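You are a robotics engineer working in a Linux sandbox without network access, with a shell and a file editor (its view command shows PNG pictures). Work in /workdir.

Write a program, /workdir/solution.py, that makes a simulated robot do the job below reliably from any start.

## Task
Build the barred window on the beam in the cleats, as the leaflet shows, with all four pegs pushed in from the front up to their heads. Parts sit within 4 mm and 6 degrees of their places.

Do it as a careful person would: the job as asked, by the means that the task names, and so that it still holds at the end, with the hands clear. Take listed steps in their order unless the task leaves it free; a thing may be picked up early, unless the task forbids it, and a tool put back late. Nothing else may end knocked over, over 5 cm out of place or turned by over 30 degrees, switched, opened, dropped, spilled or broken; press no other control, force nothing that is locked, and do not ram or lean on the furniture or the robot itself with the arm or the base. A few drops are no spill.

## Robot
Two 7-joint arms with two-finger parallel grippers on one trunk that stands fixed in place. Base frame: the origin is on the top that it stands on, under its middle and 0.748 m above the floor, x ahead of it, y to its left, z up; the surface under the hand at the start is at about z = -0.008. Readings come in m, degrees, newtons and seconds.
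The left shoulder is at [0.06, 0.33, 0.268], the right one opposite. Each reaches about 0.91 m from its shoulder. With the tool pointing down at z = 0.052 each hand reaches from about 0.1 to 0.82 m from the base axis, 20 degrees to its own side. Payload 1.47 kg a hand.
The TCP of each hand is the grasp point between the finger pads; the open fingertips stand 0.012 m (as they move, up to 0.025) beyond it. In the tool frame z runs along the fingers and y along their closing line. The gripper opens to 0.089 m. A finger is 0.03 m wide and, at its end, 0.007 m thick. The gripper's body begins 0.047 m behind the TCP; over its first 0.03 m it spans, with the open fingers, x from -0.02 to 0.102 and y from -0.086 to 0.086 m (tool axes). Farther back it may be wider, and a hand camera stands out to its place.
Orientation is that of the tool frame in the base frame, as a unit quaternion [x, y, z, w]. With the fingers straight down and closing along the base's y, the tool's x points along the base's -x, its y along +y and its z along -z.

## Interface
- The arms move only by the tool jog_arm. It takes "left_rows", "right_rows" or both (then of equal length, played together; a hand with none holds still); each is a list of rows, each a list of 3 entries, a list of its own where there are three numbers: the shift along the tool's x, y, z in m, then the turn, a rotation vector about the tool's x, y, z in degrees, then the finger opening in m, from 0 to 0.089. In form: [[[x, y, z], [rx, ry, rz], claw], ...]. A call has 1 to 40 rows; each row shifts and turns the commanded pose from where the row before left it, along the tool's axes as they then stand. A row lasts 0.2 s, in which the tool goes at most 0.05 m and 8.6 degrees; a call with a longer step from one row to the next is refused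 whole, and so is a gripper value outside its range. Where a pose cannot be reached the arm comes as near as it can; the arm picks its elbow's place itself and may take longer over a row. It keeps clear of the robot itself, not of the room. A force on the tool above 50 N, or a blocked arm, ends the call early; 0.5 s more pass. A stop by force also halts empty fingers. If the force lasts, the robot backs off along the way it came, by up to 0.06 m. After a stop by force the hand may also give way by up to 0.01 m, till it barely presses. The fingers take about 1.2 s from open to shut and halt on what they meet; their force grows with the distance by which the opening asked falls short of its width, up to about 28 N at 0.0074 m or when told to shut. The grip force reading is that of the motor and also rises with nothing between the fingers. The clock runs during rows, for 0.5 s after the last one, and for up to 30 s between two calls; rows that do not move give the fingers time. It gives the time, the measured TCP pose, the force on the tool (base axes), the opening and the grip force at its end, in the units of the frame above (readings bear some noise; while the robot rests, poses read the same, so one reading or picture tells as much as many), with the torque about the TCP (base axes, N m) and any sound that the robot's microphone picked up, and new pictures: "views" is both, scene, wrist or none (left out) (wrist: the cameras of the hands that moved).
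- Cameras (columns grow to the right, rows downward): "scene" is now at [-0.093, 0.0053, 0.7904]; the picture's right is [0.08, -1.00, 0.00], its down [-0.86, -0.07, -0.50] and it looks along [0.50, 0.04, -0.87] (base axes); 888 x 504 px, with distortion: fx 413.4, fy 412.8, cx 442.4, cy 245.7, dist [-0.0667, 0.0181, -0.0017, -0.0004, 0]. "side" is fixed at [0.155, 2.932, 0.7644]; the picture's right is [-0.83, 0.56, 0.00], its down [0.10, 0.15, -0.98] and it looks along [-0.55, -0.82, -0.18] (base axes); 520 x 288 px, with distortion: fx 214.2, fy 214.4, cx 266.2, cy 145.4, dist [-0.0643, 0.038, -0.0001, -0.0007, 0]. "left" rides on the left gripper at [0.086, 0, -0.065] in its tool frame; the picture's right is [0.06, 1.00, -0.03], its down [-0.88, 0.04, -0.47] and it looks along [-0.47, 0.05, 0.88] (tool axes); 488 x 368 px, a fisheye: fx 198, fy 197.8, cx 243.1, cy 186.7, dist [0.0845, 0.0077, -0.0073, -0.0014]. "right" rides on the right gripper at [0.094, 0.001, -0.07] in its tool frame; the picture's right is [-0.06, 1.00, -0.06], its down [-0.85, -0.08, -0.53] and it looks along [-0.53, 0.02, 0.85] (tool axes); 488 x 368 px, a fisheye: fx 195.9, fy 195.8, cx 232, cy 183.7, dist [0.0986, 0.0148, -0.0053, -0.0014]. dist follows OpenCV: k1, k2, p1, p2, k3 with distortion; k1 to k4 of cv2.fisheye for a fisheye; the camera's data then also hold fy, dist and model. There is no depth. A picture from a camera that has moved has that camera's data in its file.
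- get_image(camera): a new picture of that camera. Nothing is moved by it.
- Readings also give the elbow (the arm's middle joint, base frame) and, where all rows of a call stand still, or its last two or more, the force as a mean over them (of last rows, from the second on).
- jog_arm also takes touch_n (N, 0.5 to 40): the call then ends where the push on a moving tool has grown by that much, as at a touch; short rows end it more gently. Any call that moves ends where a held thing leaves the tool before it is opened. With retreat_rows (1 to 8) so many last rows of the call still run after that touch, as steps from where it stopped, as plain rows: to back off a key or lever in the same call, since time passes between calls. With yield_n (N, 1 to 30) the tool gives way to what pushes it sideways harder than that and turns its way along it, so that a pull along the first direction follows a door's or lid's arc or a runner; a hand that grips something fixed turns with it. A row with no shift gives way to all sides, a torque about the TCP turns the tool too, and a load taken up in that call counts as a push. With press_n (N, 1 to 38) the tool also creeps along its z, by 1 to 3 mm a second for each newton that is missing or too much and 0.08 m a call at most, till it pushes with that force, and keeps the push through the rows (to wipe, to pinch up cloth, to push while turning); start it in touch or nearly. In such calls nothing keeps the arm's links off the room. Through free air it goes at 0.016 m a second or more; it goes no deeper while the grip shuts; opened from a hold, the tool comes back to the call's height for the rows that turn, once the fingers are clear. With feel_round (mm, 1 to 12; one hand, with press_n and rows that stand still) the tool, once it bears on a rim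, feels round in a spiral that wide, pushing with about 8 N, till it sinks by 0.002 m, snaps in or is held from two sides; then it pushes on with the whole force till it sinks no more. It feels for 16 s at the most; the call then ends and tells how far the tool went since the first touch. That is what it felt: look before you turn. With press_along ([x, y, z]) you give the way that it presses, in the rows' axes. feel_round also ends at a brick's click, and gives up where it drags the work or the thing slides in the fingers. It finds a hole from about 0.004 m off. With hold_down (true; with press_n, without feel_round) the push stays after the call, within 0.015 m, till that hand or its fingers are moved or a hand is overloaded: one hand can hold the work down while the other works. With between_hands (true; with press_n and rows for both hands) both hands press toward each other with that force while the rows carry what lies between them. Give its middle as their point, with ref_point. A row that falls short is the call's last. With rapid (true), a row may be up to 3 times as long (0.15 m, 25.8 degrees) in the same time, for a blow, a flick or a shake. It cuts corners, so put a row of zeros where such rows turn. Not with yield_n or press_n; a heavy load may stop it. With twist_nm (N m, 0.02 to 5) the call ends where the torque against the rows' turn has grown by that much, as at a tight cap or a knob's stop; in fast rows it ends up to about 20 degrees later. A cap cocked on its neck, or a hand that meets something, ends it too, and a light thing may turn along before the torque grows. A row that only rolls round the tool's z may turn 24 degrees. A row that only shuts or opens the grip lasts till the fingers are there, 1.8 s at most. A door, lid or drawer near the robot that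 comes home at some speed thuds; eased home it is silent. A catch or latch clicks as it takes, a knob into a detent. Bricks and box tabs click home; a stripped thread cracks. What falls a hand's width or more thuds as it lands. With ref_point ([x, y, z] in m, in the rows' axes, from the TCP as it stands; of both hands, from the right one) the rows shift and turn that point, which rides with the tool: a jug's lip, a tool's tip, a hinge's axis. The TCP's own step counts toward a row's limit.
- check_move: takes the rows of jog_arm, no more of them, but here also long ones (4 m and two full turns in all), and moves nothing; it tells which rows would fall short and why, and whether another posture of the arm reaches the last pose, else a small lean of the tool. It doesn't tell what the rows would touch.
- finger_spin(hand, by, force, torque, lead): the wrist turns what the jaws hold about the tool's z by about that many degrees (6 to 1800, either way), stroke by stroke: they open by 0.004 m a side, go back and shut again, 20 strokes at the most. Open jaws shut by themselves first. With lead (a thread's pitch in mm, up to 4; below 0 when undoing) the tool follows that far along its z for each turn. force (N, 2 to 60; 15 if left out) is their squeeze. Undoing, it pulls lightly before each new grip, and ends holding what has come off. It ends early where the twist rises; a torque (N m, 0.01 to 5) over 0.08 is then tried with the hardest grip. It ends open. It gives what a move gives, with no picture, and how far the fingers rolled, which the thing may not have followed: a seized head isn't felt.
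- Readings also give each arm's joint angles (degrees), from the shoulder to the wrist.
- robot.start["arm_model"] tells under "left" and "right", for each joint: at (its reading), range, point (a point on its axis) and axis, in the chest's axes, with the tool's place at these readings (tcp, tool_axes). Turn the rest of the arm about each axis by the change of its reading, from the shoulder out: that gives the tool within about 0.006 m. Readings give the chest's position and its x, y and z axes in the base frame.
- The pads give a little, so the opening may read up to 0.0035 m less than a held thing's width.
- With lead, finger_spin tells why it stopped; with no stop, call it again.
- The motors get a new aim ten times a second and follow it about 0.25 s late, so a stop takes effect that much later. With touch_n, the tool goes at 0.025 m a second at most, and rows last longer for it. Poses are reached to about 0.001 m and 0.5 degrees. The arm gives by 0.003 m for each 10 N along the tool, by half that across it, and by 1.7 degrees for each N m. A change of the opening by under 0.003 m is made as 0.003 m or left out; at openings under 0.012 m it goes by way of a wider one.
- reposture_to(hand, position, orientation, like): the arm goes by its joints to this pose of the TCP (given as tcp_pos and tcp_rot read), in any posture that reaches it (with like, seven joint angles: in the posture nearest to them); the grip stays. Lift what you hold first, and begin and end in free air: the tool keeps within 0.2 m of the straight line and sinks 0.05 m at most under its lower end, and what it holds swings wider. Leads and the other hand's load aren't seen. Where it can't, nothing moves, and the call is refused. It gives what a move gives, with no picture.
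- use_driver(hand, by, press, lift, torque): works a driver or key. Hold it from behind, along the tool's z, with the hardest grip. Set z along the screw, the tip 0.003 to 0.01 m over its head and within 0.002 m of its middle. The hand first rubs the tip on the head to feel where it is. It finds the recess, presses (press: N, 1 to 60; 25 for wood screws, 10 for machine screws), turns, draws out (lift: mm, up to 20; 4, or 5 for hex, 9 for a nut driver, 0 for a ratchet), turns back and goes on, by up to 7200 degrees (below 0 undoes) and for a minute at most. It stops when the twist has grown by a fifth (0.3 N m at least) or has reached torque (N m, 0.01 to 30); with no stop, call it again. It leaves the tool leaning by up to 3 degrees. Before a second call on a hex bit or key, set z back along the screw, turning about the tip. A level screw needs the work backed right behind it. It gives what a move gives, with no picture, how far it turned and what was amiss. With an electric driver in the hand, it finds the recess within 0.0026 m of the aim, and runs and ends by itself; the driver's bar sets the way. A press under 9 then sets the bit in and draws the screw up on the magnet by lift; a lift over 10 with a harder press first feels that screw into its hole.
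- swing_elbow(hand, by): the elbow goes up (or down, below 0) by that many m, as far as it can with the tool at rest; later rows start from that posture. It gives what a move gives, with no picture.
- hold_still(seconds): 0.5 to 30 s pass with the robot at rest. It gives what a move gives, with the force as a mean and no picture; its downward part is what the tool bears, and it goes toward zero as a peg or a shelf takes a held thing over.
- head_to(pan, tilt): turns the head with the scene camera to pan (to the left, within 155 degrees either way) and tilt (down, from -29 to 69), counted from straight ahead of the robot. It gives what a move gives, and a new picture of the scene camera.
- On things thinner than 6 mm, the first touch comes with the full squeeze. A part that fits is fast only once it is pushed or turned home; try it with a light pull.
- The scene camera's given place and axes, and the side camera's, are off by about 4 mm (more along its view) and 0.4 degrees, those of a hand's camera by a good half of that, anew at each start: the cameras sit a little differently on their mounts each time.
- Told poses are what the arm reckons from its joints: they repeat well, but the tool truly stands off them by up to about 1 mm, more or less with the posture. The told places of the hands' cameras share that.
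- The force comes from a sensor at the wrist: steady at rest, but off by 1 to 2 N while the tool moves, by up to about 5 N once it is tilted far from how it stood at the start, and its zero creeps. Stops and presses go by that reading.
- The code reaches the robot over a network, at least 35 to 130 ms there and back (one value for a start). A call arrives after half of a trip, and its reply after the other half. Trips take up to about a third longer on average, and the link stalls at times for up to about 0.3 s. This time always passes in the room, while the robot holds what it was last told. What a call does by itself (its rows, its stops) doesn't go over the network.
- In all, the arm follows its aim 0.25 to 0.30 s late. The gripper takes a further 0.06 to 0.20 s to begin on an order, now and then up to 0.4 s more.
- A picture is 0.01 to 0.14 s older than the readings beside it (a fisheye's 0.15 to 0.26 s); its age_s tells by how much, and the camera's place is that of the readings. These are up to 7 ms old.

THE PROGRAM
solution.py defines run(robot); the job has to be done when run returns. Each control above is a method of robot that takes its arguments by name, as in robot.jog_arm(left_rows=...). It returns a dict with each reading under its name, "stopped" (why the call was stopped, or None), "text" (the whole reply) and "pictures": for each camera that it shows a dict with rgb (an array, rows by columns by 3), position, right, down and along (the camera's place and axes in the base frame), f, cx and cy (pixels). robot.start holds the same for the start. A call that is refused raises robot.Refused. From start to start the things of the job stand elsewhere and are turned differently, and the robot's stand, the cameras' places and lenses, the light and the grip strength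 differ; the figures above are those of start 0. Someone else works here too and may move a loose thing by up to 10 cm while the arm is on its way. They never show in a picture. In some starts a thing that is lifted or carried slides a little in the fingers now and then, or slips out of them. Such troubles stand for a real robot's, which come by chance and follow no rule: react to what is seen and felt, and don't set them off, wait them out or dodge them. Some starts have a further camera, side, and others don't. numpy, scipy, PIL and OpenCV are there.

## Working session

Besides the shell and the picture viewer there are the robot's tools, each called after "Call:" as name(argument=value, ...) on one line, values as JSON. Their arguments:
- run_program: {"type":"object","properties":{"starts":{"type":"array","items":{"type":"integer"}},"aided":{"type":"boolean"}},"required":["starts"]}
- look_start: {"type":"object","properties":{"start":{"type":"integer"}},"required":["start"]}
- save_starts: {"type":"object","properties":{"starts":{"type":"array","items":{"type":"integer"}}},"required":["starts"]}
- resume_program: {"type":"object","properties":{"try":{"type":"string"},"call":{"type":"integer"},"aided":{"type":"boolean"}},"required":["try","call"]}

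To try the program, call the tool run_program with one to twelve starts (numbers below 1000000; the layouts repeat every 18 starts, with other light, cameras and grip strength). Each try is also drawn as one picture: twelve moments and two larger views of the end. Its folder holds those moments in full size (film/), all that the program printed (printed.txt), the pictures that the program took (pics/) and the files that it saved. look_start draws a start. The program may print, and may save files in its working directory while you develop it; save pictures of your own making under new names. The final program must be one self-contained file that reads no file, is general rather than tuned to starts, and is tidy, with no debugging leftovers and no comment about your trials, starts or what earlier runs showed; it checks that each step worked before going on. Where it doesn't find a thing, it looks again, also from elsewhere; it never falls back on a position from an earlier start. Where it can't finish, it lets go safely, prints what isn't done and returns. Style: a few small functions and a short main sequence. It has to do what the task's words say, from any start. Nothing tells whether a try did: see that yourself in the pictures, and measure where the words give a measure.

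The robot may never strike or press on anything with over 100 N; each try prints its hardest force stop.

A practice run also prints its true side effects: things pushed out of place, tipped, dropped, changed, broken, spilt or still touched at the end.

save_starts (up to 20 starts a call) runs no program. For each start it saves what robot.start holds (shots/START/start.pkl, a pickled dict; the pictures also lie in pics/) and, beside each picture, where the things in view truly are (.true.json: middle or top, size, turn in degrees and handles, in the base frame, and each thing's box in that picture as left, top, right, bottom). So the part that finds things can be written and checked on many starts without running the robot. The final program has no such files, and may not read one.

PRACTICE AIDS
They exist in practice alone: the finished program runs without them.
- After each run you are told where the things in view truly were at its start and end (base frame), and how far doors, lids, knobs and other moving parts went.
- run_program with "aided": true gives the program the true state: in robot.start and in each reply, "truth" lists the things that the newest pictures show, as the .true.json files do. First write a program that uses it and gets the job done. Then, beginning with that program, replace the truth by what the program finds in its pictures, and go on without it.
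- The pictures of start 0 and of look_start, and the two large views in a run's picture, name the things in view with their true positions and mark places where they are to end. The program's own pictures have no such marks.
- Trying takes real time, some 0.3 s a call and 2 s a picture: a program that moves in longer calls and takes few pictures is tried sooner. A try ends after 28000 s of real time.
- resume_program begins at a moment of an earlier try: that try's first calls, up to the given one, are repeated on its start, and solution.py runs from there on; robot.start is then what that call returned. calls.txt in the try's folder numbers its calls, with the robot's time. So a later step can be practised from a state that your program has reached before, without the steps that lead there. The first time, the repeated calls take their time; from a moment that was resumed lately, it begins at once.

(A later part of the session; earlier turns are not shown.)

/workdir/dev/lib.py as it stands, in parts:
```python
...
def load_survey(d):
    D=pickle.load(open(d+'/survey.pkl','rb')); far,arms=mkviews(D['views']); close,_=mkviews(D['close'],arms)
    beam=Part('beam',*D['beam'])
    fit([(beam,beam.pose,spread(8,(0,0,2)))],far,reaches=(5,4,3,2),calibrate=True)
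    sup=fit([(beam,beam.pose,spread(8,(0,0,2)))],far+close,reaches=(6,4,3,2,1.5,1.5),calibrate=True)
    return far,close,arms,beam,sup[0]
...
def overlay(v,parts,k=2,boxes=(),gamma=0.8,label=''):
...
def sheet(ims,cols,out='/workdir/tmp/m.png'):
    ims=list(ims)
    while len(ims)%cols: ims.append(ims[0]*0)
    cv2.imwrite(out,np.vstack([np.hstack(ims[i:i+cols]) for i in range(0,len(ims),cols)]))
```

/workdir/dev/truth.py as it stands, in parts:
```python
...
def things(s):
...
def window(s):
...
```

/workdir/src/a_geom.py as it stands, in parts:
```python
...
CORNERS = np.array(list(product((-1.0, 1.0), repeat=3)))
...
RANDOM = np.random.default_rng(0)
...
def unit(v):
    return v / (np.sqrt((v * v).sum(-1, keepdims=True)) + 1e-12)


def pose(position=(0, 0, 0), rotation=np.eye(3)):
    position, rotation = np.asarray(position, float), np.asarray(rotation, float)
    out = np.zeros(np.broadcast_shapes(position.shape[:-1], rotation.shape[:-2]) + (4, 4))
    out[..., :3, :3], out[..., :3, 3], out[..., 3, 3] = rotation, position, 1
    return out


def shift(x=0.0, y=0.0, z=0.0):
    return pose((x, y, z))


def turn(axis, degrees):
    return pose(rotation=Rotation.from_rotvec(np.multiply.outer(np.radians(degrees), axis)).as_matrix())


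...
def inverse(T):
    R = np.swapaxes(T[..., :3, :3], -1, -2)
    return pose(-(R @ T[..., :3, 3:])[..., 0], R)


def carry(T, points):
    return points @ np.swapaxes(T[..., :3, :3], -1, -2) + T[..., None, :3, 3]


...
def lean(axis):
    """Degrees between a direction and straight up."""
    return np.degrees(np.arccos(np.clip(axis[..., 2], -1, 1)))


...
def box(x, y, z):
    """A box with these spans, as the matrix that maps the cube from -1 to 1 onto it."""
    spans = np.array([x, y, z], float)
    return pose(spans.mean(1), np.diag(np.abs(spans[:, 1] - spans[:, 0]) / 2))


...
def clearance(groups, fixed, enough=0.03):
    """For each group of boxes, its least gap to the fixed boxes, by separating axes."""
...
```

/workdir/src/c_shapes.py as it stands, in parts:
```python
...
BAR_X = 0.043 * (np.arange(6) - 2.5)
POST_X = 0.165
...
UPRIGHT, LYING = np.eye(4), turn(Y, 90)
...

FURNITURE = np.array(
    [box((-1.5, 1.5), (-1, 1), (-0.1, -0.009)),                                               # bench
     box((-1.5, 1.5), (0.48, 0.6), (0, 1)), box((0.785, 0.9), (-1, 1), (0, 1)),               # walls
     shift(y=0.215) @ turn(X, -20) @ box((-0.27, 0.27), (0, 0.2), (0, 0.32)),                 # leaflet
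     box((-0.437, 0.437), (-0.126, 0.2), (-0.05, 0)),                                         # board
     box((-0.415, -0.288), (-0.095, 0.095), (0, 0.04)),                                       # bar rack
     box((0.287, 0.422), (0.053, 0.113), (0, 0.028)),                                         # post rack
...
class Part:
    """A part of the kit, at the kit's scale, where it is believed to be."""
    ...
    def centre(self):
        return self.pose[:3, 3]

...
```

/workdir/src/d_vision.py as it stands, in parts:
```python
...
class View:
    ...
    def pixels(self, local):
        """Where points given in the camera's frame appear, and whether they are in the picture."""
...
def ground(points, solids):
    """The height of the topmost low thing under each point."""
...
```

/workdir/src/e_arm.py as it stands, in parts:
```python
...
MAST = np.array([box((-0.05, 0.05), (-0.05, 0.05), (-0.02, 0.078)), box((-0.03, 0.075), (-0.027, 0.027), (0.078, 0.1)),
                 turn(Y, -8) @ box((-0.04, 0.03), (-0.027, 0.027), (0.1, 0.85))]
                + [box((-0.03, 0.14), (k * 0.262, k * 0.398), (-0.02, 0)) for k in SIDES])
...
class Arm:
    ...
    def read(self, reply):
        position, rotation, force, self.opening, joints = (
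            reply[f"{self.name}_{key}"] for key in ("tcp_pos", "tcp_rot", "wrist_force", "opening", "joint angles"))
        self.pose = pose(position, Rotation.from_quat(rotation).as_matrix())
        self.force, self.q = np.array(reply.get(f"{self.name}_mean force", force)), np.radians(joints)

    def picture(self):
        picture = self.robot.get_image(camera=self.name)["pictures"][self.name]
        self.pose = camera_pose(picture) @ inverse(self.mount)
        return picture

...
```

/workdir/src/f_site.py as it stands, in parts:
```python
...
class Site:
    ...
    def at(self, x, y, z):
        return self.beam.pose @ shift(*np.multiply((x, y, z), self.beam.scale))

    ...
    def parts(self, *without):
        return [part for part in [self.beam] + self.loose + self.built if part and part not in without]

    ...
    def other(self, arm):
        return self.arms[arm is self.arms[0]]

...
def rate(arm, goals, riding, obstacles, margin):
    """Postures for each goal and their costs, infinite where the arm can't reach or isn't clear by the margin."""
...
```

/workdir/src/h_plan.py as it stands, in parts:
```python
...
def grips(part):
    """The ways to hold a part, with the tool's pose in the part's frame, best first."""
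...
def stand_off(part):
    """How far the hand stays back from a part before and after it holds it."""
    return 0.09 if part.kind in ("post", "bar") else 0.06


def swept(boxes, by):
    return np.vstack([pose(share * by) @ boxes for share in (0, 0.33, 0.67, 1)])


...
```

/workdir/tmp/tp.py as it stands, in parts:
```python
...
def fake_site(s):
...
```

View /workdir/start0/pics/000_scene.png

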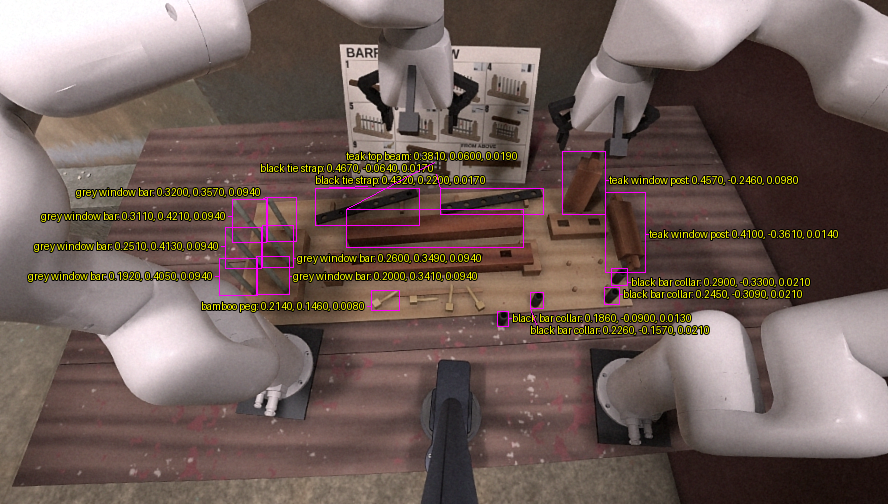

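```bash
cd /workdir && ls runs pics shots | head -120; cat dev/truth.py; cat dev/mont.py
```

```text
pics:

runs:
002_start12
003_start12
005_start12
006_start12
009_start1
009_start16
010_start14
010_start17
010_start20
010_start23
010_start26
010_start3
010_start33
010_start6

shots:
0
1
10
11
12
13
14
15
16
17
18
19
2
20
21
22
23
24
25
26
27
28
29
3
30
31
32
33
34
35
4
48
5
6
66
7
8
9
import json,numpy as np
from scipy.optimize import least_squares
def things(s):
    seen={}
    for ss in (s%18,s%18+18):
      for c in ('scene','left','right','side'):
        d=json.load(open(f'/workdir/shots/{ss}/pics/000_{c}.true.json'))
        for t in d['things']:
            if not any(k[0]==t['name'] and np.linalg.norm(np.subtract(k[1],t['centre']))<0.006 for k in seen): seen[(t['name'],tuple(t['centre']))]=t
    out={}
    for k in sorted(seen): out.setdefault(k[0].split()[-1],[]).append(seen[k])
    return out
def window(s):
    T=things(s); sc=T['beam'][0]['size'][0]/0.41; B=np.array([t['centre'][:2] for t in T['bar']])
    N=np.array([(x,y) for x in (-0.316,-0.386) for y in (-0.065,0,0.065)])*sc
    def f(p):
        c,s_=np.cos(p[2]),np.sin(p[2]); P=N@np.array([[c,s_],[-s_,c]])+p[:2]
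        d=B[:,None]-P; return d[np.arange(len(B)),np.linalg.norm(d,axis=2).argmin(1)].ravel()
    a=np.radians(T['beam'][0]['yaw']-180); c0=B.mean(0)+0.351*sc*np.array([np.cos(a),np.sin(a)])
    p=least_squares(f,[*c0,a]).x; c,s_=np.cos(p[2]),np.sin(p[2])
    W=np.eye(4); W[:2,:2]=[[c,-s_],[s_,c]]; W[:2,3]=p[:2]; W[2,3]=np.mean([T['beam'][0]['foot_top_z'][0],T['beam'][0]['centre'][2]-0.02*sc,T['beam'][0]['foot_top_z'][1]-0.04*sc])
    return W,sc,np.degrees(p[2])
if __name__=='__main__':
  for s in range(18):
    W,sc,a=window(s); T=things(s); print(s,'W',W[:3,3].round(3),'yaw %.0f'%(a+90),'s %.3f'%sc)
    for k in ('post','collar','strap','beam'):
        print('  ',k,end=' ')
        for t in T[k]:
            p=(np.linalg.inv(W)@[*t['centre'],1])[:3]/sc*1000; print('(%d %d %d%s%s)'%(*p.round(),'' if k=='collar' else ' y%d'%((t['yaw']-a+90)%180-90),' t%d'%t['tilt'] if t['tilt'] else ''),end='')
    print()
import sys,cv2,numpy as np,glob,os
# mont.py out scale cols files...
out,sc,cols=sys.argv[1],float(sys.argv[2]),int(sys.argv[3])
ims=[]
for f in sys.argv[4:]:
    im=cv2.imread(f)
    if ('left' in os.path.basename(f) or 'right' in os.path.basename(f)) and not os.environ.get('NOROT'): im=cv2.rotate(im,cv2.ROTATE_180)
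    im=cv2.resize(im,None,fx=sc,fy=sc,interpolation=cv2.INTER_CUBIC if sc>=1 else cv2.INTER_AREA)
    g=float(os.environ.get('G',1))
    if g!=1: im=(255*(im/255.)**g).astype(np.uint8)
    cv2.putText(im,os.path.basename(f)[:-4],(5,18),0,0.6,(0,255,255),2)
    ims.append(im)
h=max(i.shape[0] for i in ims); w=max(i.shape[1] for i in ims)
ims=[cv2.copyMakeBorder(i,0,h-i.shape[0],0,w-i.shape[1],0) for i in ims]
while len(ims)%cols: ims.append(ims[0]*0)
cv2.imwrite(out,np.vstack([np.hstack(ims[i:i+cols]) for i in range(0,len(ims),cols)]))
```

```bash
cd /workdir && python dev/truth.py; python - <<'E'
import sys; sys.path.insert(0,'dev')
import truth as TR, numpy as np
for s in range(0,18,3):
    T=TR.things(s); W,sc,a=TR.window(s)
    for k,v in T.items():
        if k not in ('post','collar','strap','beam','bar','peg'):
            for t in v: print(s,k,{a:b for a,b in t.items() if a!='box'})
print(T['strap'][0])
E
```

```text
0 W [0.299 0.058 0.001] yaw 8 s 0.929
   post (462 58 14 y0 t89)(347 125 105 y66)   collar (141 -142 13)(219 -109 22)(383 -110 22)(412 -65 22)   strap (-154 165 17 y15)(154 162 17 y8)   beam (9 88 20 y1)
1 W [0.277 0.165 0.004] yaw 1 s 0.961
   post (469 65 9 y17 t90)(311 197 19 y-68 t90)   collar (203 -206 13)(422 -109 22)(222 -86 22)(366 -18 22)   strap (-155 167 18 y-3)(150 168 18 y0)   beam (-3 102 20 y-4)
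2 W [ 0.36  -0.163  0.002] yaw 14 s 0.924
   post (486 -115 14 y-2 t86)(303 226 16 y-89 t85)   collar (201 -190 13)(245 -53 22)(417 -52 22)(392 10 22)   strap (-152 169 17 y-8)(150 164 17 y0)   beam (-11 95 20 y-1)
3 W [0.322 0.066 0.009] yaw 11 s 0.959
   post (385 98 52 y-1 t90)(568 74 9 y4 t90)   collar (132 -159 13)(146 -62 22)(351 -97 22)(416 -87 22)   strap (-159 169 17 y-1)(154 163 17 y0)   beam (-6 95 20 y-1)
4 W [0.313 0.109 0.002] yaw -8 s 0.937
   post (259 97 104 y59)(382 151 18 y19 t90)   collar (375 -234 13)(379 -102 22)(128 -104 22)(223 -52 22)   strap (152 165 17 y6)(-161 165 17 y4)   beam (-13 92 20 y-1)
5 W [ 0.352 -0.161  0.005] yaw 14 s 0.954
   post (511 155 16 y20 t90)(274 222 16 y-89 t93)   collar (352 -282 13)(129 -151 0 t90)(411 -97 22)(332 -18 22)   strap (-162 167 17 y5)(148 170 17 y-8)   beam (-1 95 20 y0)
6 W [ 0.321  0.111 -0.001] yaw -33 s 0.973
   post (288 1 106 y56)(361 138 18 y18 t90)   collar (405 -102 22)(356 -80 22)(252 -103 22)(152 -113 22)   strap (152 169 17 y1)(-154 168 17 y15)   beam (-1 94 20 y0)
7 W [ 0.301 -0.157  0.007] yaw -6 s 0.968
   post (464 -128 13 y-32 t90)(460 142 16 y0 t93)   collar (411 -90 22)(215 -66 22)(411 -39 22)(176 -58 22)   strap (156 162 17 y0)(-155 162 17 y10)   beam (4 99 20 y2)
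8 W [0.333 0.21  0.008] yaw -1 s 0.985
   post (429 32 105 y-70)(371 50 55 y10 t113)   collar (120 -269 13)(416 -115 22)(217 -102 22)(345 -82 22)   strap (153 168 17 y6)(-153 168 17 y9)   beam (-8 99 20 y0)
9 W [ 0.348 -0.24   0.007] yaw 13 s 0.995
   post (339 134 105 y39)(430 122 105 y-20)   collar (179 -89 22)(378 -113 22)(130 -53 22)(396 -54 22)   strap (-159 164 17 y18)(152 168 17 y4)   beam (3 96 20 y2)
10 W [ 0.319 -0.049  0.002] yaw -10 s 0.988
   post (244 59 105 y72)(469 132 14 y0 t92)   collar (163 -162 13)(430 -98 22)(403 -73 22)(173 -58 22)   strap (157 167 17 y-16)(-152 163 17 y7)   beam (-2 90 20 y0)
11 W [ 0.356 -0.26   0.008] yaw 12 s 0.993
   post (314 82 105 y3)(568 90 16 y-71 t90)   collar (181 -199 13)(191 -56 22)(412 -77 22)(407 -41 22)   strap (-153 166 17 y3)(157 171 17 y-7)   beam (-10 95 20 y-2)
12 W [ 0.325  0.04  -0.   ] yaw 12 s 0.976
   post (258 48 105 y71)(380 166 18 y6 t90)   collar (379 -254 12)(130 -96 22)(295 -95 22)(420 -5 22)   strap (-153 164 17 y5)(147 168 17 y2)   beam (10 101 20 y-2)
13 W [0.339 0.057 0.   ] yaw -6 s 0.946
   post (253 67 106 y-64)(375 124 106 y42)   collar (211 -219 14)(185 -114 22)(420 -74 22)(355 -19 22)   strap (151 166 17 y-2)(-151 164 17 y1)   beam (-12 81 20 y2)
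14 W [ 0.291  0.1   -0.   ] yaw 7 s 0.929
   post (269 7 55 y-15 t71)(394 95 53 y27 t90)   collar (177 -147 13)(472 -118 13)(273 -58 22)(425 2 22)   strap (-161 163 17 y-2)(159 165 17 y-13)   beam (9 99 20 y-1)
15 W [0.346 0.045 0.   ] yaw -10 s 0.944
   post (561 39 9 y-9 t90)(236 106 105 y0)   collar (192 -186 14)(459 -93 14)(256 -78 22)(477 -23 1 t90)   strap (159 168 17 y-1)(-153 160 17 y5)   beam (-7 86 20 y4)
16 W [ 0.334 -0.32   0.006] yaw 13 s 0.976
   post (377 32 105 y21)(356 162 105 y-37)   collar (68 -268 13)(423 -199 13)(260 -86 22)(396 -63 22)   strap (-156 162 17 y0)(159 165 17 y-18)   beam (-2 98 20 y-2)
17 W [0.323 0.242 0.007] yaw -4 s 0.934
   post (577 -8 16 y75 t90)(437 130 18 y-4 t90)   collar (38 -281 13)(201 -201 13)(411 -156 13)(400 -30 22)   strap (150 164 17 y-3)(-156 170 17 y20)   beam (-5 83 20 y4)
{'name': 'black tie strap', 'centre': [0.477, -0.13, 0.016], 'size': [0.242, 0.024, 0.006], 'yaw': 79.0, 'tilt': 0, 'foot_top_z': [0.014, 0.019], 'box': [153, 273, 163, 286]}
```

```bash
cd /workdir && cat > tmp/lf.py <<'E'
exec(open('/workdir/dev/lib.py').read())
ims=[]
for d in ('010_start3','010_start23','010_start17'):
    far,close,arms,beam,sup=load_survey('/workdir/runs/'+d)
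    F=beam.pose@np.diag([beam.scale]*3+[1])
    for v in (close[1],close[7]):
        ims.append(overlay(v,[beam],1.6,F@FURNITURE[3:]))
sheet(ims,2)
E
python tmp/lf.py
```

```text
(no output)
```

View /workdir/tmp/m.png

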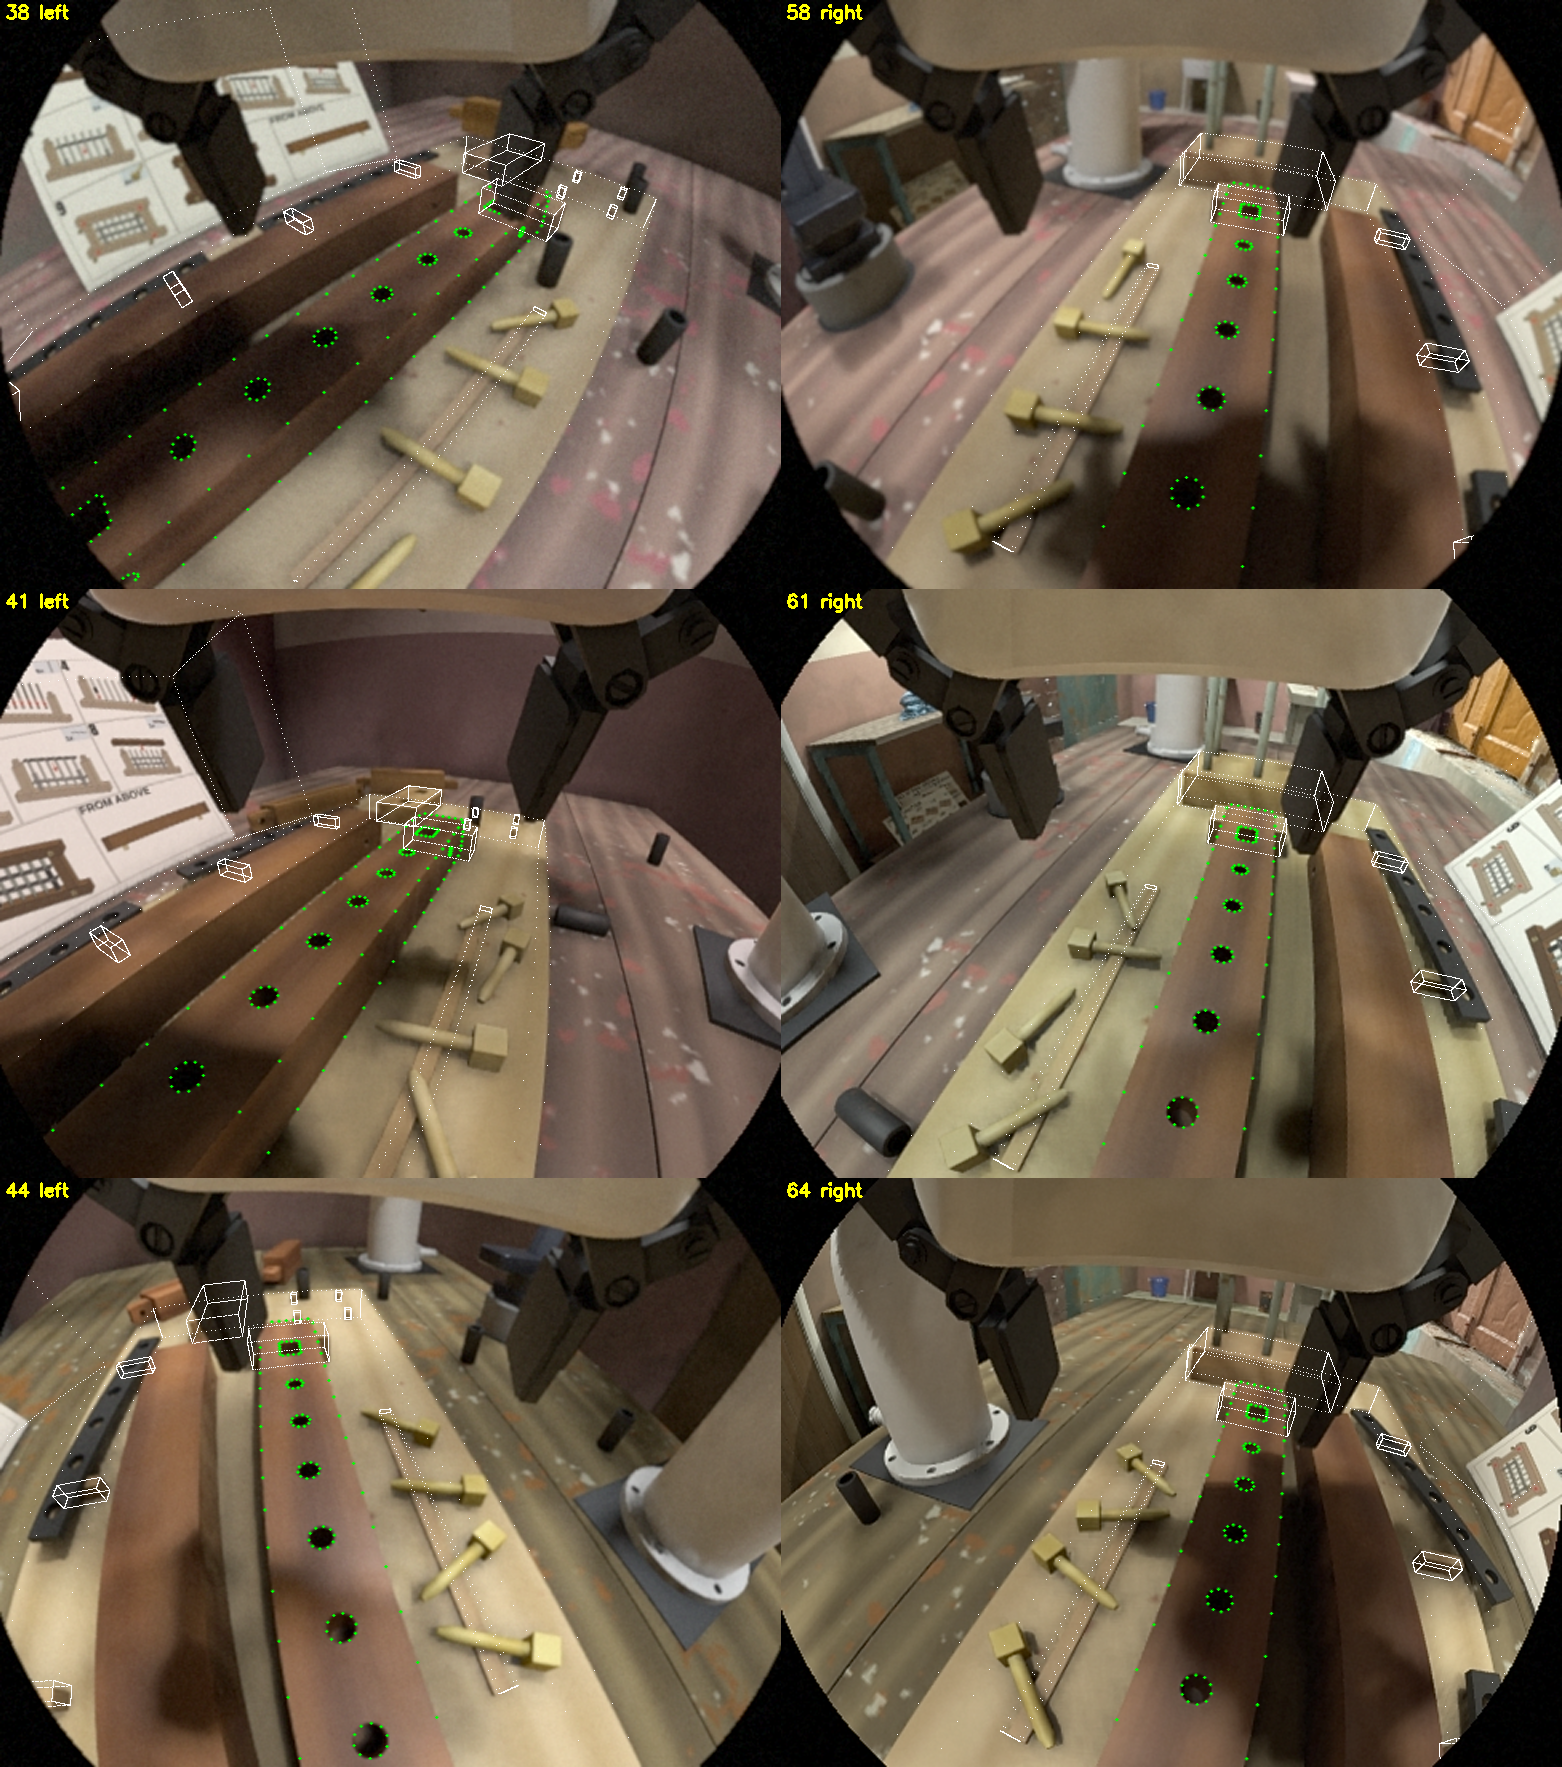

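```bash
cd /workdir && cat > tmp/lf.py <<'E'
exec(open('/workdir/dev/lib.py').read())
from scipy.optimize import differential_evolution
ims=[]
for d in sys.argv[1:]:
    far,close,arms,beam,sup=load_survey('/workdir/runs/'+d)
    F=beam.pose@np.diag([beam.scale]*3+[1]); vs=far+close
    wh=[cv2.GaussianBlur(cv2.morphologyEx(v.picture['rgb'].min(2),cv2.MORPH_CLOSE,np.ones((5,5))).astype(np.float32),(0,0),1) for v in vs]
    inv=[inverse(v.eye)@F for v in vs]
    def rect(p,m):
        x,y,w,h,ln,yaw=p; t=np.linspace(0.05,0.95,12)
        P=np.vstack([np.c_[(t-.5)*w,0*t,0*t+m],np.c_[(t-.5)*w,0*t,0*t+h-m],np.c_[0*t-w/2+m,0*t,t*h],np.c_[0*t+w/2-m,0*t,t*h]])
        return carry(shift(x,y,-0.009)@turn(Z,yaw)@turn(X,-ln),P)
    def f(p):
        P=np.vstack([rect(p,.004),rect(p,-.004),rect(p,.015),rect(p,-.015)]); s=0
        for v,w,T in zip(vs,wh,inv):
            uv,ins=v.pixels(carry(T,P)); ins=ins.reshape(4,-1).all(0); uv=(uv.reshape(4,-1,2)*ins[:,None]).round().astype(int)
            a=w[uv[...,1],uv[...,0]]; s+=np.clip(a[0]-a[1],-20,60).sum()+np.clip(a[2]-a[3],-20,60).sum()
        return -s/1e3
    r=differential_evolution(f,[(-.15,.15),(.2,.33),(.25,.5),(.2,.35),(10,60),(-15,15)],maxiter=45,popsize=10,seed=1,polish=False)
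    print(d,'s %.3f'%beam.scale,r.x.round(3),round(r.fun,1),flush=True)
E
export OMP_NUM_THREADS=1; (python tmp/lf.py 010_start3 010_start23 010_start17 009_start1 009_start16 & python tmp/lf.py 010_start20 010_start6 010_start26 010_start14 010_start33; wait)
```

```text
010_start20 s 0.925 [-0.033  0.244  0.457  0.206 27.875  2.075] -39.4
010_start3 s 0.960 [ 0.125  0.263  0.336  0.2   27.558 -2.17 ] -34.1
010_start6 s 0.974 [-0.09   0.25   0.434  0.201 28.097  1.441] -31.0
010_start23 s 0.954 [-0.059  0.267  0.439  0.203 26.789  1.994] -40.1
010_start26 s 0.982 [ 0.034  0.256  0.429  0.305 27.977  2.916] -37.0
010_start17 s 0.934 [-0.036  0.286  0.454  0.207 29.025 -0.814] -40.0
010_start14 s 0.927 [-0.088  0.261  0.455  0.208 28.275  1.697] -36.3
009_start1 s 0.962 [ 0.063  0.265  0.276  0.2   27.969  2.068] -36.8
010_start33 s 0.944 [-0.067  0.265  0.446  0.202 27.903  1.955] -36.7
009_start16 s 0.976 [ 0.082  0.248  0.435  0.2   29.36  -2.086] -43.9
```

```bash
cd /workdir && python - <<'E'
s=open('src/c_shapes.py').read()
s=s.replace("shift(y=0.215) @ turn(X, -20) @ box((-0.27, 0.27), (0, 0.2), (0, 0.32)),                 # leaflet","shift(y=0.235) @ turn(X, -27) @ box((-0.32, 0.32), (0, 0.2), (0, 0.32)),                 # leaflet")
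open('src/c_shapes.py','w').write(s)
E
cat > tmp/tq.py <<'E'
import sys; a=sys.argv[1:]; __name__='x'
exec(open('/workdir/tmp/tp.py').read())
s,kind,idx=int(a[0]),a[1],int(a[2]); site=fake_site(s); sc=site.beam.scale
part=[p for p in site.loose if p.kind==kind][idx]; print((inverse(site.beam.pose)@part.pose)[:3])
obstacles=site.obstacles(part); spins=SPINS[kind]; turns=np.vstack([spins,turn(X,180)@spins])
names=['mast']*5+['bench','wall','wall','leaflet','board','barrack','postrack','rail','cleat','cleat']+['rest']*4+['pin']*4+sum(([p.kind]*len(p.solids) for p in site.parts(part)),[])
for grip in grips(part)[:int(a[3])]:
  out=[]
  for arm in site.arms:
    hand=arm.hand(grip.width+0.012)
    if clearance((grip.tool@hand[:4])[None],part.solids)[0]<0.003: continue
    goals=part.pose@turns@grip.tool; rid=swept(hand,-stand_off(part)*Z)
    g=clearance(goals[:,None]@rid,obstacles); k=g.argmax()
    if g[k]<-0.03: continue
    each=np.array([clearance((goals[k]@rid)[:,None],o[None]) for o in obstacles]); i,j=np.unravel_index(each.argmin(),each.shape)
    q,c=rate(arm,goals,rid,obstacles,0.0005); kk=np.unravel_index(c.argmin(),c.shape)
    out.append('%s gap %.1f %s/%d tilt %.0f cost %.1f %s'%(arm.name[0],g[k]*1000,names[i],j,lean(-goals[k,:3,2]),c.min(),np.degrees(q[kk]).round().astype(int) if np.isfinite(c.min()) else ''))
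  if out: print('%.2f w%.0f'%(grip.penalty,grip.width*1000),*out)
E
export OMP_NUM_THREADS=1; python tmp/tq.py 0 post 0 40; python tmp/tq.py 1 post 1 40;  python tmp/tq.py 0 collar 2 6; python tmp/tq.py 0 strap 0 6;python tmp/tq.py 1 strap 0 6
```

```text
[[-0.9999 -0.0002  0.0114  0.4298]
 [ 0.0114 -0.0175  0.9998  0.0542]
 [ 0.      0.9998  0.0175  0.0133]]
0.10 w33 l gap -23.8 collar/7 tilt 76 cost inf  r gap -23.8 collar/7 tilt 76 cost inf 
0.20 w33 l gap -13.5 wall/37 tilt 59 cost inf  r gap -13.5 wall/37 tilt 59 cost inf 
0.20 w33 l gap -29.1 bench/3 tilt 59 cost inf 
0.30 w33 l gap -5.5 board/8 tilt 44 cost inf  r gap -5.5 board/8 tilt 44 cost inf 
0.30 w33 l gap -5.5 board/4 tilt 44 cost inf  r gap -5.5 board/4 tilt 44 cost inf 
0.40 w33 l gap -5.5 board/8 tilt 29 cost inf  r gap -5.5 board/8 tilt 29 cost inf 
0.40 w33 l gap -5.5 board/4 tilt 29 cost inf  r gap -5.5 board/4 tilt 29 cost inf 
0.50 w33 l gap -5.6 board/8 tilt 14 cost inf  r gap -5.6 board/8 tilt 14 cost inf 
0.50 w33 l gap -5.6 board/4 tilt 14 cost inf  r gap -5.6 board/4 tilt 14 cost inf 
0.55 w33 l gap -5.8 board/8 tilt 44 cost inf  r gap -5.8 board/8 tilt 44 cost inf 
0.55 w33 l gap -5.8 board/4 tilt 44 cost inf  r gap -5.8 board/4 tilt 44 cost inf 
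[[ 0.      0.9329  0.36    0.2992]
 [-0.      0.36   -0.9329  0.1892]
 [-1.      0.      0.      0.0179]]
0.10 w48 l gap -25.1 collar/1 tilt 75 cost inf  r gap -25.1 collar/1 tilt 75 cost inf 
0.20 w48 l gap -15.3 postrack/16 tilt 60 cost inf  r gap -15.3 postrack/16 tilt 60 cost inf 
0.30 w48 l gap -10.4 postrack/4 tilt 45 cost inf  r gap -10.4 postrack/4 tilt 45 cost inf 
0.30 w48 l gap -14.5 post/3 tilt 45 cost inf  r gap -10.5 post/3 tilt 45 cost inf 
0.40 w48 l gap -6.0 postrack/4 tilt 30 cost inf  r gap -6.0 postrack/4 tilt 30 cost inf 
0.40 w48 l gap -6.0 postrack/8 tilt 30 cost inf  r gap -6.0 postrack/8 tilt 30 cost inf 
0.50 w48 l gap -2.3 postrack/4 tilt 15 cost inf  r gap -2.3 postrack/4 tilt 15 cost inf 
0.50 w48 l gap -2.3 postrack/8 tilt 15 cost inf  r gap -2.3 postrack/8 tilt 15 cost inf 
0.55 w48 l gap -3.9 board/4 tilt 45 cost inf  r gap -3.9 board/4 tilt 45 cost inf 
0.60 w48 l gap 0.4 postrack/4 tilt 0 cost inf  r gap 0.4 postrack/4 tilt 0 cost inf 
0.60 w48 l gap 0.4 postrack/8 tilt 0 cost inf  r gap 0.4 postrack/8 tilt 0 cost inf 
[[ 0.2529 -0.9675  0.      0.3563]
 [ 0.9675  0.2529  0.     -0.1024]
 [ 0.      0.      1.      0.0203]]
0.00 w19 l gap 15.5 pin/8 tilt 0 cost 0.2 [74 50  0 72  0 58 67] r gap 15.5 pin/8 tilt 0 cost 2.0 [ 57 -96 -79 178 -79  96 -73]
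0.10 w19 l gap 19.7 collar/4 tilt 15 cost 0.1 [  79   43   -2   87  -17   43 -113] r gap 19.7 collar/4 tilt 15 cost 0.7 [  2 -24   2 171   5  48   7]
0.10 w19 l gap 19.7 collar/8 tilt 15 cost 0.1 [ 79  43  -2  87 -17  43  67] r gap 19.7 collar/8 tilt 15 cost 0.8 [  16  -26  -19  172   -3   47 -155]
0.20 w19 l gap 20.4 pin/8 tilt 30 cost 0.1 [  82   38   -6  101  -43   23 -102] r gap 20.4 pin/8 tilt 30 cost 0.3 [ -3  -8  -1 159  10  58  10]
0.20 w19 l gap 20.4 pin/4 tilt 30 cost 0.1 [ 81  38  -6 101 -43  23  78] r gap 20.4 pin/4 tilt 30 cost 0.7 [  -5  -14  -10  165   19   54 -157]
0.25 w19 l gap 10.0 pin/4 tilt 0 cost 0.4 [74 51  0 72  0 57 82] r gap 10.0 pin/4 tilt 0 cost inf 
[[-0.9643  0.2647  0.     -0.1431]
 [-0.2647 -0.9643  0.      0.1533]
 [ 0.      0.      1.      0.0163]]
0.00 w23 l gap 10.9 board/4 tilt 0 cost 0.4 [ 16   7   0 146   0  27 130] r gap 10.9 board/4 tilt 0 cost 0.4 [ 56  51   0  73   0  56 123]
0.25 w23 l gap 14.9 board/4 tilt 0 cost 0.3 [ 16   6   0 146   0  28 130] r gap 14.9 board/4 tilt 0 cost 0.3 [ 56  51   0  73   0  56 123]
[[-0.9977 -0.068   0.     -0.1493]
 [ 0.068  -0.9977  0.      0.1602]
 [ 0.      0.      1.      0.0169]]
0.00 w24 l gap -5.6 top beam/9 tilt 0 cost inf  r gap -5.6 top beam/9 tilt 0 cost inf 
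0.25 w24 l gap -5.6 top beam/9 tilt 0 cost inf  r gap -5.6 top beam/9 tilt 0 cost inf 
```

```bash
cd /workdir && cat > src/h_plan.py <<'E'


# ---------------------------------------------------------------- choosing a grip

TILTS = range(-90, 91, 15)
GRIPS = {  # heights on the part; yaws and tilts of the tool; how far beyond the TCP that height is held
    "post": ((0.055, 0.03, 0), (0, 90), TILTS, (0.008, 0.016, 0.023)),
    "bar": ((0.066, 0.04), (0,), TILTS, (0.005, 0.013, 0.021)),
    "collar": ((0.014, 0.004), (0,), TILTS, (0.018, 0.021)),
    "strap": ((0,), (0,), (0,), (0.019, 0.022)),
    "top beam": ((0,), (0,), (0, -15, 15), (0.012,)),
    "peg": ((0,), (90, -90), (-20, 20, -28, 28), (0.024, 0.026, 0.028))}
SPINS = {"post": turn(Z, [0, 180]), "bar": turn(Z, np.arange(0, 360, 15)), "collar": turn(Z, np.arange(0, 360, 15)),
         "strap": turn(Z, [0, 180]), "top beam": turn(Z, [0, 180]), "peg": turn(Y, [0, 90, 180, 270])}
LET_GO = 0.008

Grip = namedtuple("Grip", "penalty tool width opening")
Plan = namedtuple("Plan", "cost arm part place grip take give q_take q_give release")
Place = namedtuple("Place", "seat out entry leeway mates", defaults=(Z, 0, 0, ()))
Place.__doc__ = """Where a part belongs, the direction from which it comes, how far out it first meets its mates,
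and how far out it may be let go."""


def grips(part):
    """The ways to hold a part, with the tool's pose in the part's frame, best first."""
    found = []
    for (i, height), (_, yaw), (_, tilt), (j, depth), (k, gap) in product(
            *map(enumerate, [*GRIPS[part.kind], (0.013, 0.007)])):
        tool = shift(z=height * part.scale) @ turn(Z, yaw) @ turn(Y, 180 + tilt) @ shift(z=-depth)
        width = np.ptp(part.corners @ tool[:3, 1])
        found.append(Grip(0.25 * i + 0.25 * j + 0.6 * k + abs(tilt) / 150, tool, width, width + gap))
    return sorted(found, key=lambda grip: grip.penalty)


def stand_off(part):
    """How far the hand stays back from a part before and after it holds it."""
    return 0.09 if part.kind in ("post", "bar") else 0.06


def swept(boxes, by):
    return np.vstack([pose(share * by) @ boxes for share in (0, 0.33, 0.67, 1)])


def rate_gives(arm, place, gives, hand, obstacles):
    """For each pose of the tool on a part: how far out from its place it has to let go, postures and costs."""
    outs = np.arange(0, place.entry + 0.05, 0.003)
    way = pose(outs[:, None] * place.out)[:, None] @ place.seat @ gives
    gaps = clearance(way.reshape(-1, 1, 4, 4) @ hand, obstacles).reshape(way.shape[:2])
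    last = np.minimum(np.maximum.accumulate(gaps[::-1] < (0.004 if place.entry else 0)).sum(0), len(outs) - 1)
    goals, costs = way[last, np.arange(len(gives))], np.full((len(gives), 2), np.inf)
    postures, near = np.zeros((len(gives), 2, 7)), outs[last] <= place.leeway
    if near.any():
        postures[near], costs[near] = rate(arm, goals[near], hand, obstacles, 0)
    return outs[last], postures, costs + (8 * outs[last] + 0.3 * (lean(-goals[:, :3, 2]) / 90) ** 2)[:, None]


def plan_move(site, part, place, obstacles, doubt):
    """The cheapest arm and grip that take a part to a place, or None. With doubt, the choice varies."""
    spins, best = SPINS[part.kind], None
    turns = spins if part.kind in ("peg", "top beam") else np.vstack([spins, turn(X, 180) @ spins])
    for grip, arm in product(grips(part), site.arms):
        if best and 1.5 * grip.penalty + 1.2 > best.cost:
            break
        hand, fixed = arm.hand(grip.opening), np.vstack([obstacles, site.other(arm).column])
        if clearance((grip.tool @ hand[:4])[None], part.solids)[0] < 0.003:
            continue
        takes, gives = turns @ grip.tool, spins @ grip.tool
        q_take, take_costs = rate(arm, part.pose @ takes, swept(hand, -stand_off(part) * Z), fixed, 0.0005)
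        if np.isinf(take_costs).all():
            continue
        releases, q_give, give_costs = rate_gives(arm, place, gives, arm.hand(grip.width + LET_GO), fixed)
        costs = (take_costs.reshape(-1, 1) + give_costs.ravel() + grip.penalty + RANDOM.uniform(0, doubt)
                 + RANDOM.uniform(0, doubt, (take_costs.size, 1))
                 + 0.08 * np.abs(q_take.reshape(-1, 1, 7) - q_give.reshape(-1, 7)).max(-1))
        i, j = np.unravel_index(costs.argmin(), costs.shape)
        if costs[i, j] < (best.cost if best else np.inf):
            best = Plan(costs[i, j], arm, part, place, grip, takes[i // 2], gives[j // 2],
                        q_take.reshape(-1, 7)[i], q_give.reshape(-1, 7)[j], releases[j // 2])
    return best


def cheapest(plans, good):
    """The first plan that costs less than good, else the cheapest, else None."""
    found = []
    for plan in filter(None, plans):
        found.append(plan)
        if plan.cost < good:
            break
    return min(found, key=lambda plan: plan.cost, default=None)


def free_spots(site, part, obstacles):
    """Poses in which a part rests steadily on flat ground with room round it, those near the window first."""
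    rest = {"post": LYING, "bar": LYING}.get(part.kind, UPRIGHT)
    spots = carry(site.frame @ box((-0.68, 0.68), (-0.25, 0.36), (0, 0)), RANDOM.uniform(-1, 1, (1500, 3)))
    poses = pose(spots * (1, 1, 0)) @ turn(Z, RANDOM.uniform(0, 360, len(spots))) @ rest
    corners = carry(poses, part.corners)
    heights = ground(corners + 0.015 * unit(corners - poses[:, None, :3, 3]), site.frame @ FURNITURE[FLOORS])
    poses[:, 2, 3] = heights[:, 0] - corners[..., 2].min(1)
    things = obstacles[carry(obstacles, CORNERS)[..., 2].max(1) > site.beam.centre[2] + 0.002]
    things = np.vstack([things, MAST] + [arm.column for arm in site.arms])
    poses = poses[(np.ptp(heights, axis=1) == 0) & (clearance(poses[:, None] @ part.solids, things, 0.04) > 0.035)
                  & (np.abs(carry(inverse(site.beam.pose), corners)[..., :2]) < (0.7, 0.38)).all((1, 2))]
    return poses[np.argsort(np.linalg.norm(poses[:, :3, 3] - site.beam.centre, axis=1)
                            + RANDOM.uniform(0, 0.3, len(poses)))[:12]]


def plan_stopover(site, part, place, doubt):
    """A plan to set a part down at a spot from where it can be taken to its place, or None."""
    def both_legs(spot):
        onward = plan_move(site, Part(part.kind, spot, part.scale), place, obstacles, doubt)
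        plan = onward and plan_move(site, part, Place(spot), obstacles, doubt)
        return plan and plan._replace(cost=plan.cost + onward.cost)

    obstacles = site.obstacles(part)
    return cheapest(map(both_legs, free_spots(site, part, obstacles)), 4.5 + 2 * doubt)
E
python - <<'E'
s=open('/workdir/src/c_shapes.py').read()
old=s[s.index("FURNITURE = np.array("):s.index("     box((-0.415, -0.288)")]
new='''FLOORS = np.array([box((-1.5, 1.5), (-1, 1), (-0.1, -0.009)), box((-0.437, 0.437), (-0.126, 0.2), (-0.05, 0))])
FURNITURE = np.array(
    [*FLOORS,                                                                                 # bench and board
     box((-1.5, 1.5), (0.48, 0.6), (0, 1)), box((0.785, 0.9), (-1, 1), (0, 1)),               # walls
     shift(y=0.235) @ turn(X, -27) @ box((-0.32, 0.32), (0, 0.2), (0, 0.32)),                 # leaflet
'''
open('/workdir/src/c_shapes.py','w').write(s.replace(old,new))
s=open('/workdir/src/h_plan.py').read().replace("FURNITURE[FLOORS]","FLOORS"); open('/workdir/src/h_plan.py','w').write(s)
s=open('/workdir/tmp/tp.py').read()
s=s[:s.index("if __name__")]+'''if __name__=='__main__':
  for s in map(int,sys.argv[1:]):
    site=fake_site(s); sc=site.beam.scale; out='%d:'%s; t=time.time()
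    fmt=lambda p:'--' if not p else '%s%.1f(%.0f,%.0f%s)'%(p.arm.name[0],p.cost,lean(-(p.part.pose@p.take)[:3,2]),lean(-(p.place.seat@p.give)[:3,2]),',%.0f'%(p.release*1000) if p.release else '')
    steps=[('post',x,0,0.115,.03,0) for x in (-POST_X,POST_X)]+[('bar',x,0,0.115,0.02,0) for x in BAR_X[::-1]]
    for z in (0,0.05): steps+=[('collar',x,0,0.062+z,0.171-z,0.14-z) for x in BAR_X[[0,5]]]+[('strap',0,0,0.087+z,0.127-z,0.09-z)]
    steps+=[('top beam',0,0,0.21,0.03,0)]+[('peg',x,-0.033,z,0.048,0.026) for z in (0.024,0.206) for x in (-POST_X,POST_X)]
    tb=[p for p in site.loose if p.kind=='top beam'][0]
    p=plan_stopover(site,tb,Place(site.at(0,0,0.21),Z,0.03),0); out+=' park '+fmt(p)
    if p: tb.pose=p.place.seat; out+=str((inverse(site.beam.pose)@tb.pose)[:2,3].round(2))
    for kind,x,y,z,entry,rel in steps:
        place=Place(site.at(x,y,z),-site.beam.pose[:3,1] if y else Z,entry*sc,rel*sc); c=[p for p in site.loose if p.kind==kind]
        if not c: continue
        b=cheapest((plan_move(site,p,place,site.obstacles(p),0) for p in c),2.5)
        if kind!='bar' or not b or b.cost>2.5: out+=' '+kind[:2]+' '+fmt(b)
        if not b or b.cost>4.5:
            b2=cheapest((plan_stopover(site,p,place,0) for p in c),99); out+='/'+fmt(b2); b=b2 or b
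        p=b.part if b else c[0]; site.loose.remove(p); p.pose=place.seat; site.built.append(p)
    print(out,'%.0fs'%(time.time()-t),flush=True)
'''
open('/workdir/tmp/tp.py','w').write(s)
E
export OMP_NUM_THREADS=1; (timeout 560 python tmp/tp.py 0 2 4 6 8 10 12 14 16 > tmp/a.txt 2>&1 & timeout 560 python tmp/tp.py 1 3 5 7 9 11 13 15 17 > tmp/b.txt 2>&1; wait); cat tmp/a.txt tmp/b.txt
```

```text
0: park l3.5(15,15)[-0.47 -0.09] po r2.1(44,45) po l0.2(0,0) co l1.4(0,0,66) co l1.3(0,0,66) st l1.6(0,0,54) co l1.6(15,15,36) co l1.2(0,0,18) st l1.2(0,0,9) to l1.4(15,15) pe --/-- 13s
2: park r2.0(0,0)[ 0.44 -0.22] po r2.2(4,90) po r2.1(40,45) co l1.7(15,15,81) co r2.2(0,0,66) st l1.6(0,0,54) co r1.2(0,0,18) co r1.2(0,0,18) st r1.1(0,0,9) to r0.7(0,0) pe l2.1(20,20,21) 12s
4: park l2.5(0,0)[-0.48  0.01] po l0.1(0,0) po r2.0(15,75) co l2.3(30,30,111) co l2.0(30,30,84) st r1.6(0,0,57) co l1.2(0,0,21) co l2.2(30,30,48) st l1.2(0,0,9) to l0.6(0,0) pe --/-- 31s
6: park l2.8(15,15)[-0.23 -0.22] po l0.1(0,0) po r2.8(60,30) co r2.3(45,45,99) co l1.8(15,15,81) st r1.6(0,0,60) co l1.3(15,15,33) co l1.1(0,0,24) st l1.2(0,0,12) to l1.3(0,0) pe --/-- 34s
8: park l3.0(15,15)[-0.48 -0.04] po l0.1(0,0) po l1.3(68,15) co r1.7(15,15,84) co l1.3(0,0,75) st r1.5(0,0,63) co l1.0(0,0,24) co l1.2(0,0,24) st l1.2(0,0,12) to l0.6(0,0) pe --/-- 16s
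10: park l1.5(0,0)[-0.52  0.1 ] po l0.1(0,0) po r1.6(32,60) co l1.6(15,15,84) co l2.5(30,30,114) st r1.5(0,0,63) co r2.3(45,45,51) co r1.7(30,30,57) st l1.2(0,0,12) to l0.5(0,0) pe l2.3(20,20,21) 33s
12: park l1.8(0,0)[ 0.07 -0.18] po l0.1(0,0) po r1.5(45,45) co r2.2(45,45,99) co r1.5(15,15,81) st l1.6(0,0,60) co l1.2(0,0,24) co r1.1(0,0,24) st r1.2(0,0,12) to l0.5(0,0) pe r2.0(20,20,21) 7s
14: park l2.0(0,0)[-0.46  0.08] po l0.6(41,30) po l1.1(30,60) co l1.5(15,15,75) co l1.7(15,15,75) st l1.6(0,0,54) co r1.3(0,0,18) co l1.1(0,0,18) st l1.2(0,0,9) to l0.7(0,0) pe --/-- 15s
16: park r1.6(0,0)[-0.51  0.02] po r0.2(0,0) po r0.1(0,0) co r2.2(45,45,99) co r1.3(0,0,72) st r1.6(0,0,60) co r0.9(0,0,24) co r1.1(0,0,24) st r1.2(0,0,12) to r0.6(0,0) pe --/-- 16s
1: park l2.7(0,0)[-0.49 -0.07] po r1.8(15,75) po l1.9(0,90) co r2.2(30,30,87) co l2.0(30,30,114) st l1.5(0,0,60) co l1.2(15,15,36) co l1.2(0,0,21) st l1.2(0,0,12) to l0.6(0,0) pe --/-- 21s
3: park l1.5(0,0)[-0.49  0.15] po l1.1(30,60) po l1.9(45,45) co l1.5(0,0,69) co l2.1(30,30,105) st l1.6(0,0,57) co l1.3(0,0,21) co l1.3(15,15,39) st r1.3(0,0,9) to l0.6(0,0) pe --/-- 21s
5: park r1.6(0,0)[ 0.38 -0.18] po r1.4(60,30) po r2.0(48,45) co r1.6(15,15,78) co r1.5(0,0,69) st l1.6(0,0,57) co r1.2(0,0,21) co r4.3(15,75,27) st r1.3(0,0,9) to r0.6(0,0) pe r2.1(20,20,21) 19s
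7: park r3.5(15,15)[-0.13 -0.16] po r1.7(30,60) po r1.3(27,60) co r2.1(15,15,78) co r1.8(15,15,81) st r1.6(0,0,60) co r3.0(45,45,45) co r3.0(45,45,45) st l1.2(0,0,12) to l1.8(15,15) pe --/-- 41s
9: park r1.5(0,0)[ 0.38 -0.21] po r0.3(0,0) po r0.1(0,0) co r1.8(15,15,87) co r1.6(0,0,75) st l1.6(0,0,63) co r1.3(0,0,24) co r2.6(45,45,51) st r1.3(0,0,12) to r0.5(0,0) pe --/-- 28s
11: park r1.8(0,0)[ 0.44 -0.17] po r0.1(0,0) po r1.4(45,45) co r1.8(15,15,84) co r1.6(0,0,75) st l1.6(0,0,63) co r2.5(30,30,60) co r1.2(0,0,24) st r1.3(0,0,12) to r0.8(0,0) pe --/-- 28s
13: park l1.6(0,0)[-0.52 -0.08] po l0.1(0,0) po r0.1(0,0) co l1.3(0,0,69) co l1.3(0,0,69) st r1.6(0,0,57) co l1.6(15,15,36) co l1.2(0,0,21) st l1.2(0,0,9) to l0.6(0,0) pe l3.7(20,20,21) 4s
15: park l1.6(0,0)[-0.47 -0.13] po r1.9(15,75) po l0.0(0,0) co l1.2(0,0,69) co l2.2(30,30,108) st r1.6(0,0,57) co l0.9(0,0,21) co l3.3(15,75) st l1.2(0,0,9) to l0.7(0,0) pe --/-- 24s
17: park l1.6(0,0)[-0.42 -0.17] po l1.6(45,45) po r1.7(30,60) co l2.3(45,45,105) co r1.3(0,0,66) st r1.6(0,0,54) co l1.0(0,0,21) co l1.1(0,0,21) st l1.2(0,0,9) to l0.7(0,0) pe --/-- pe --/-- 35s
```

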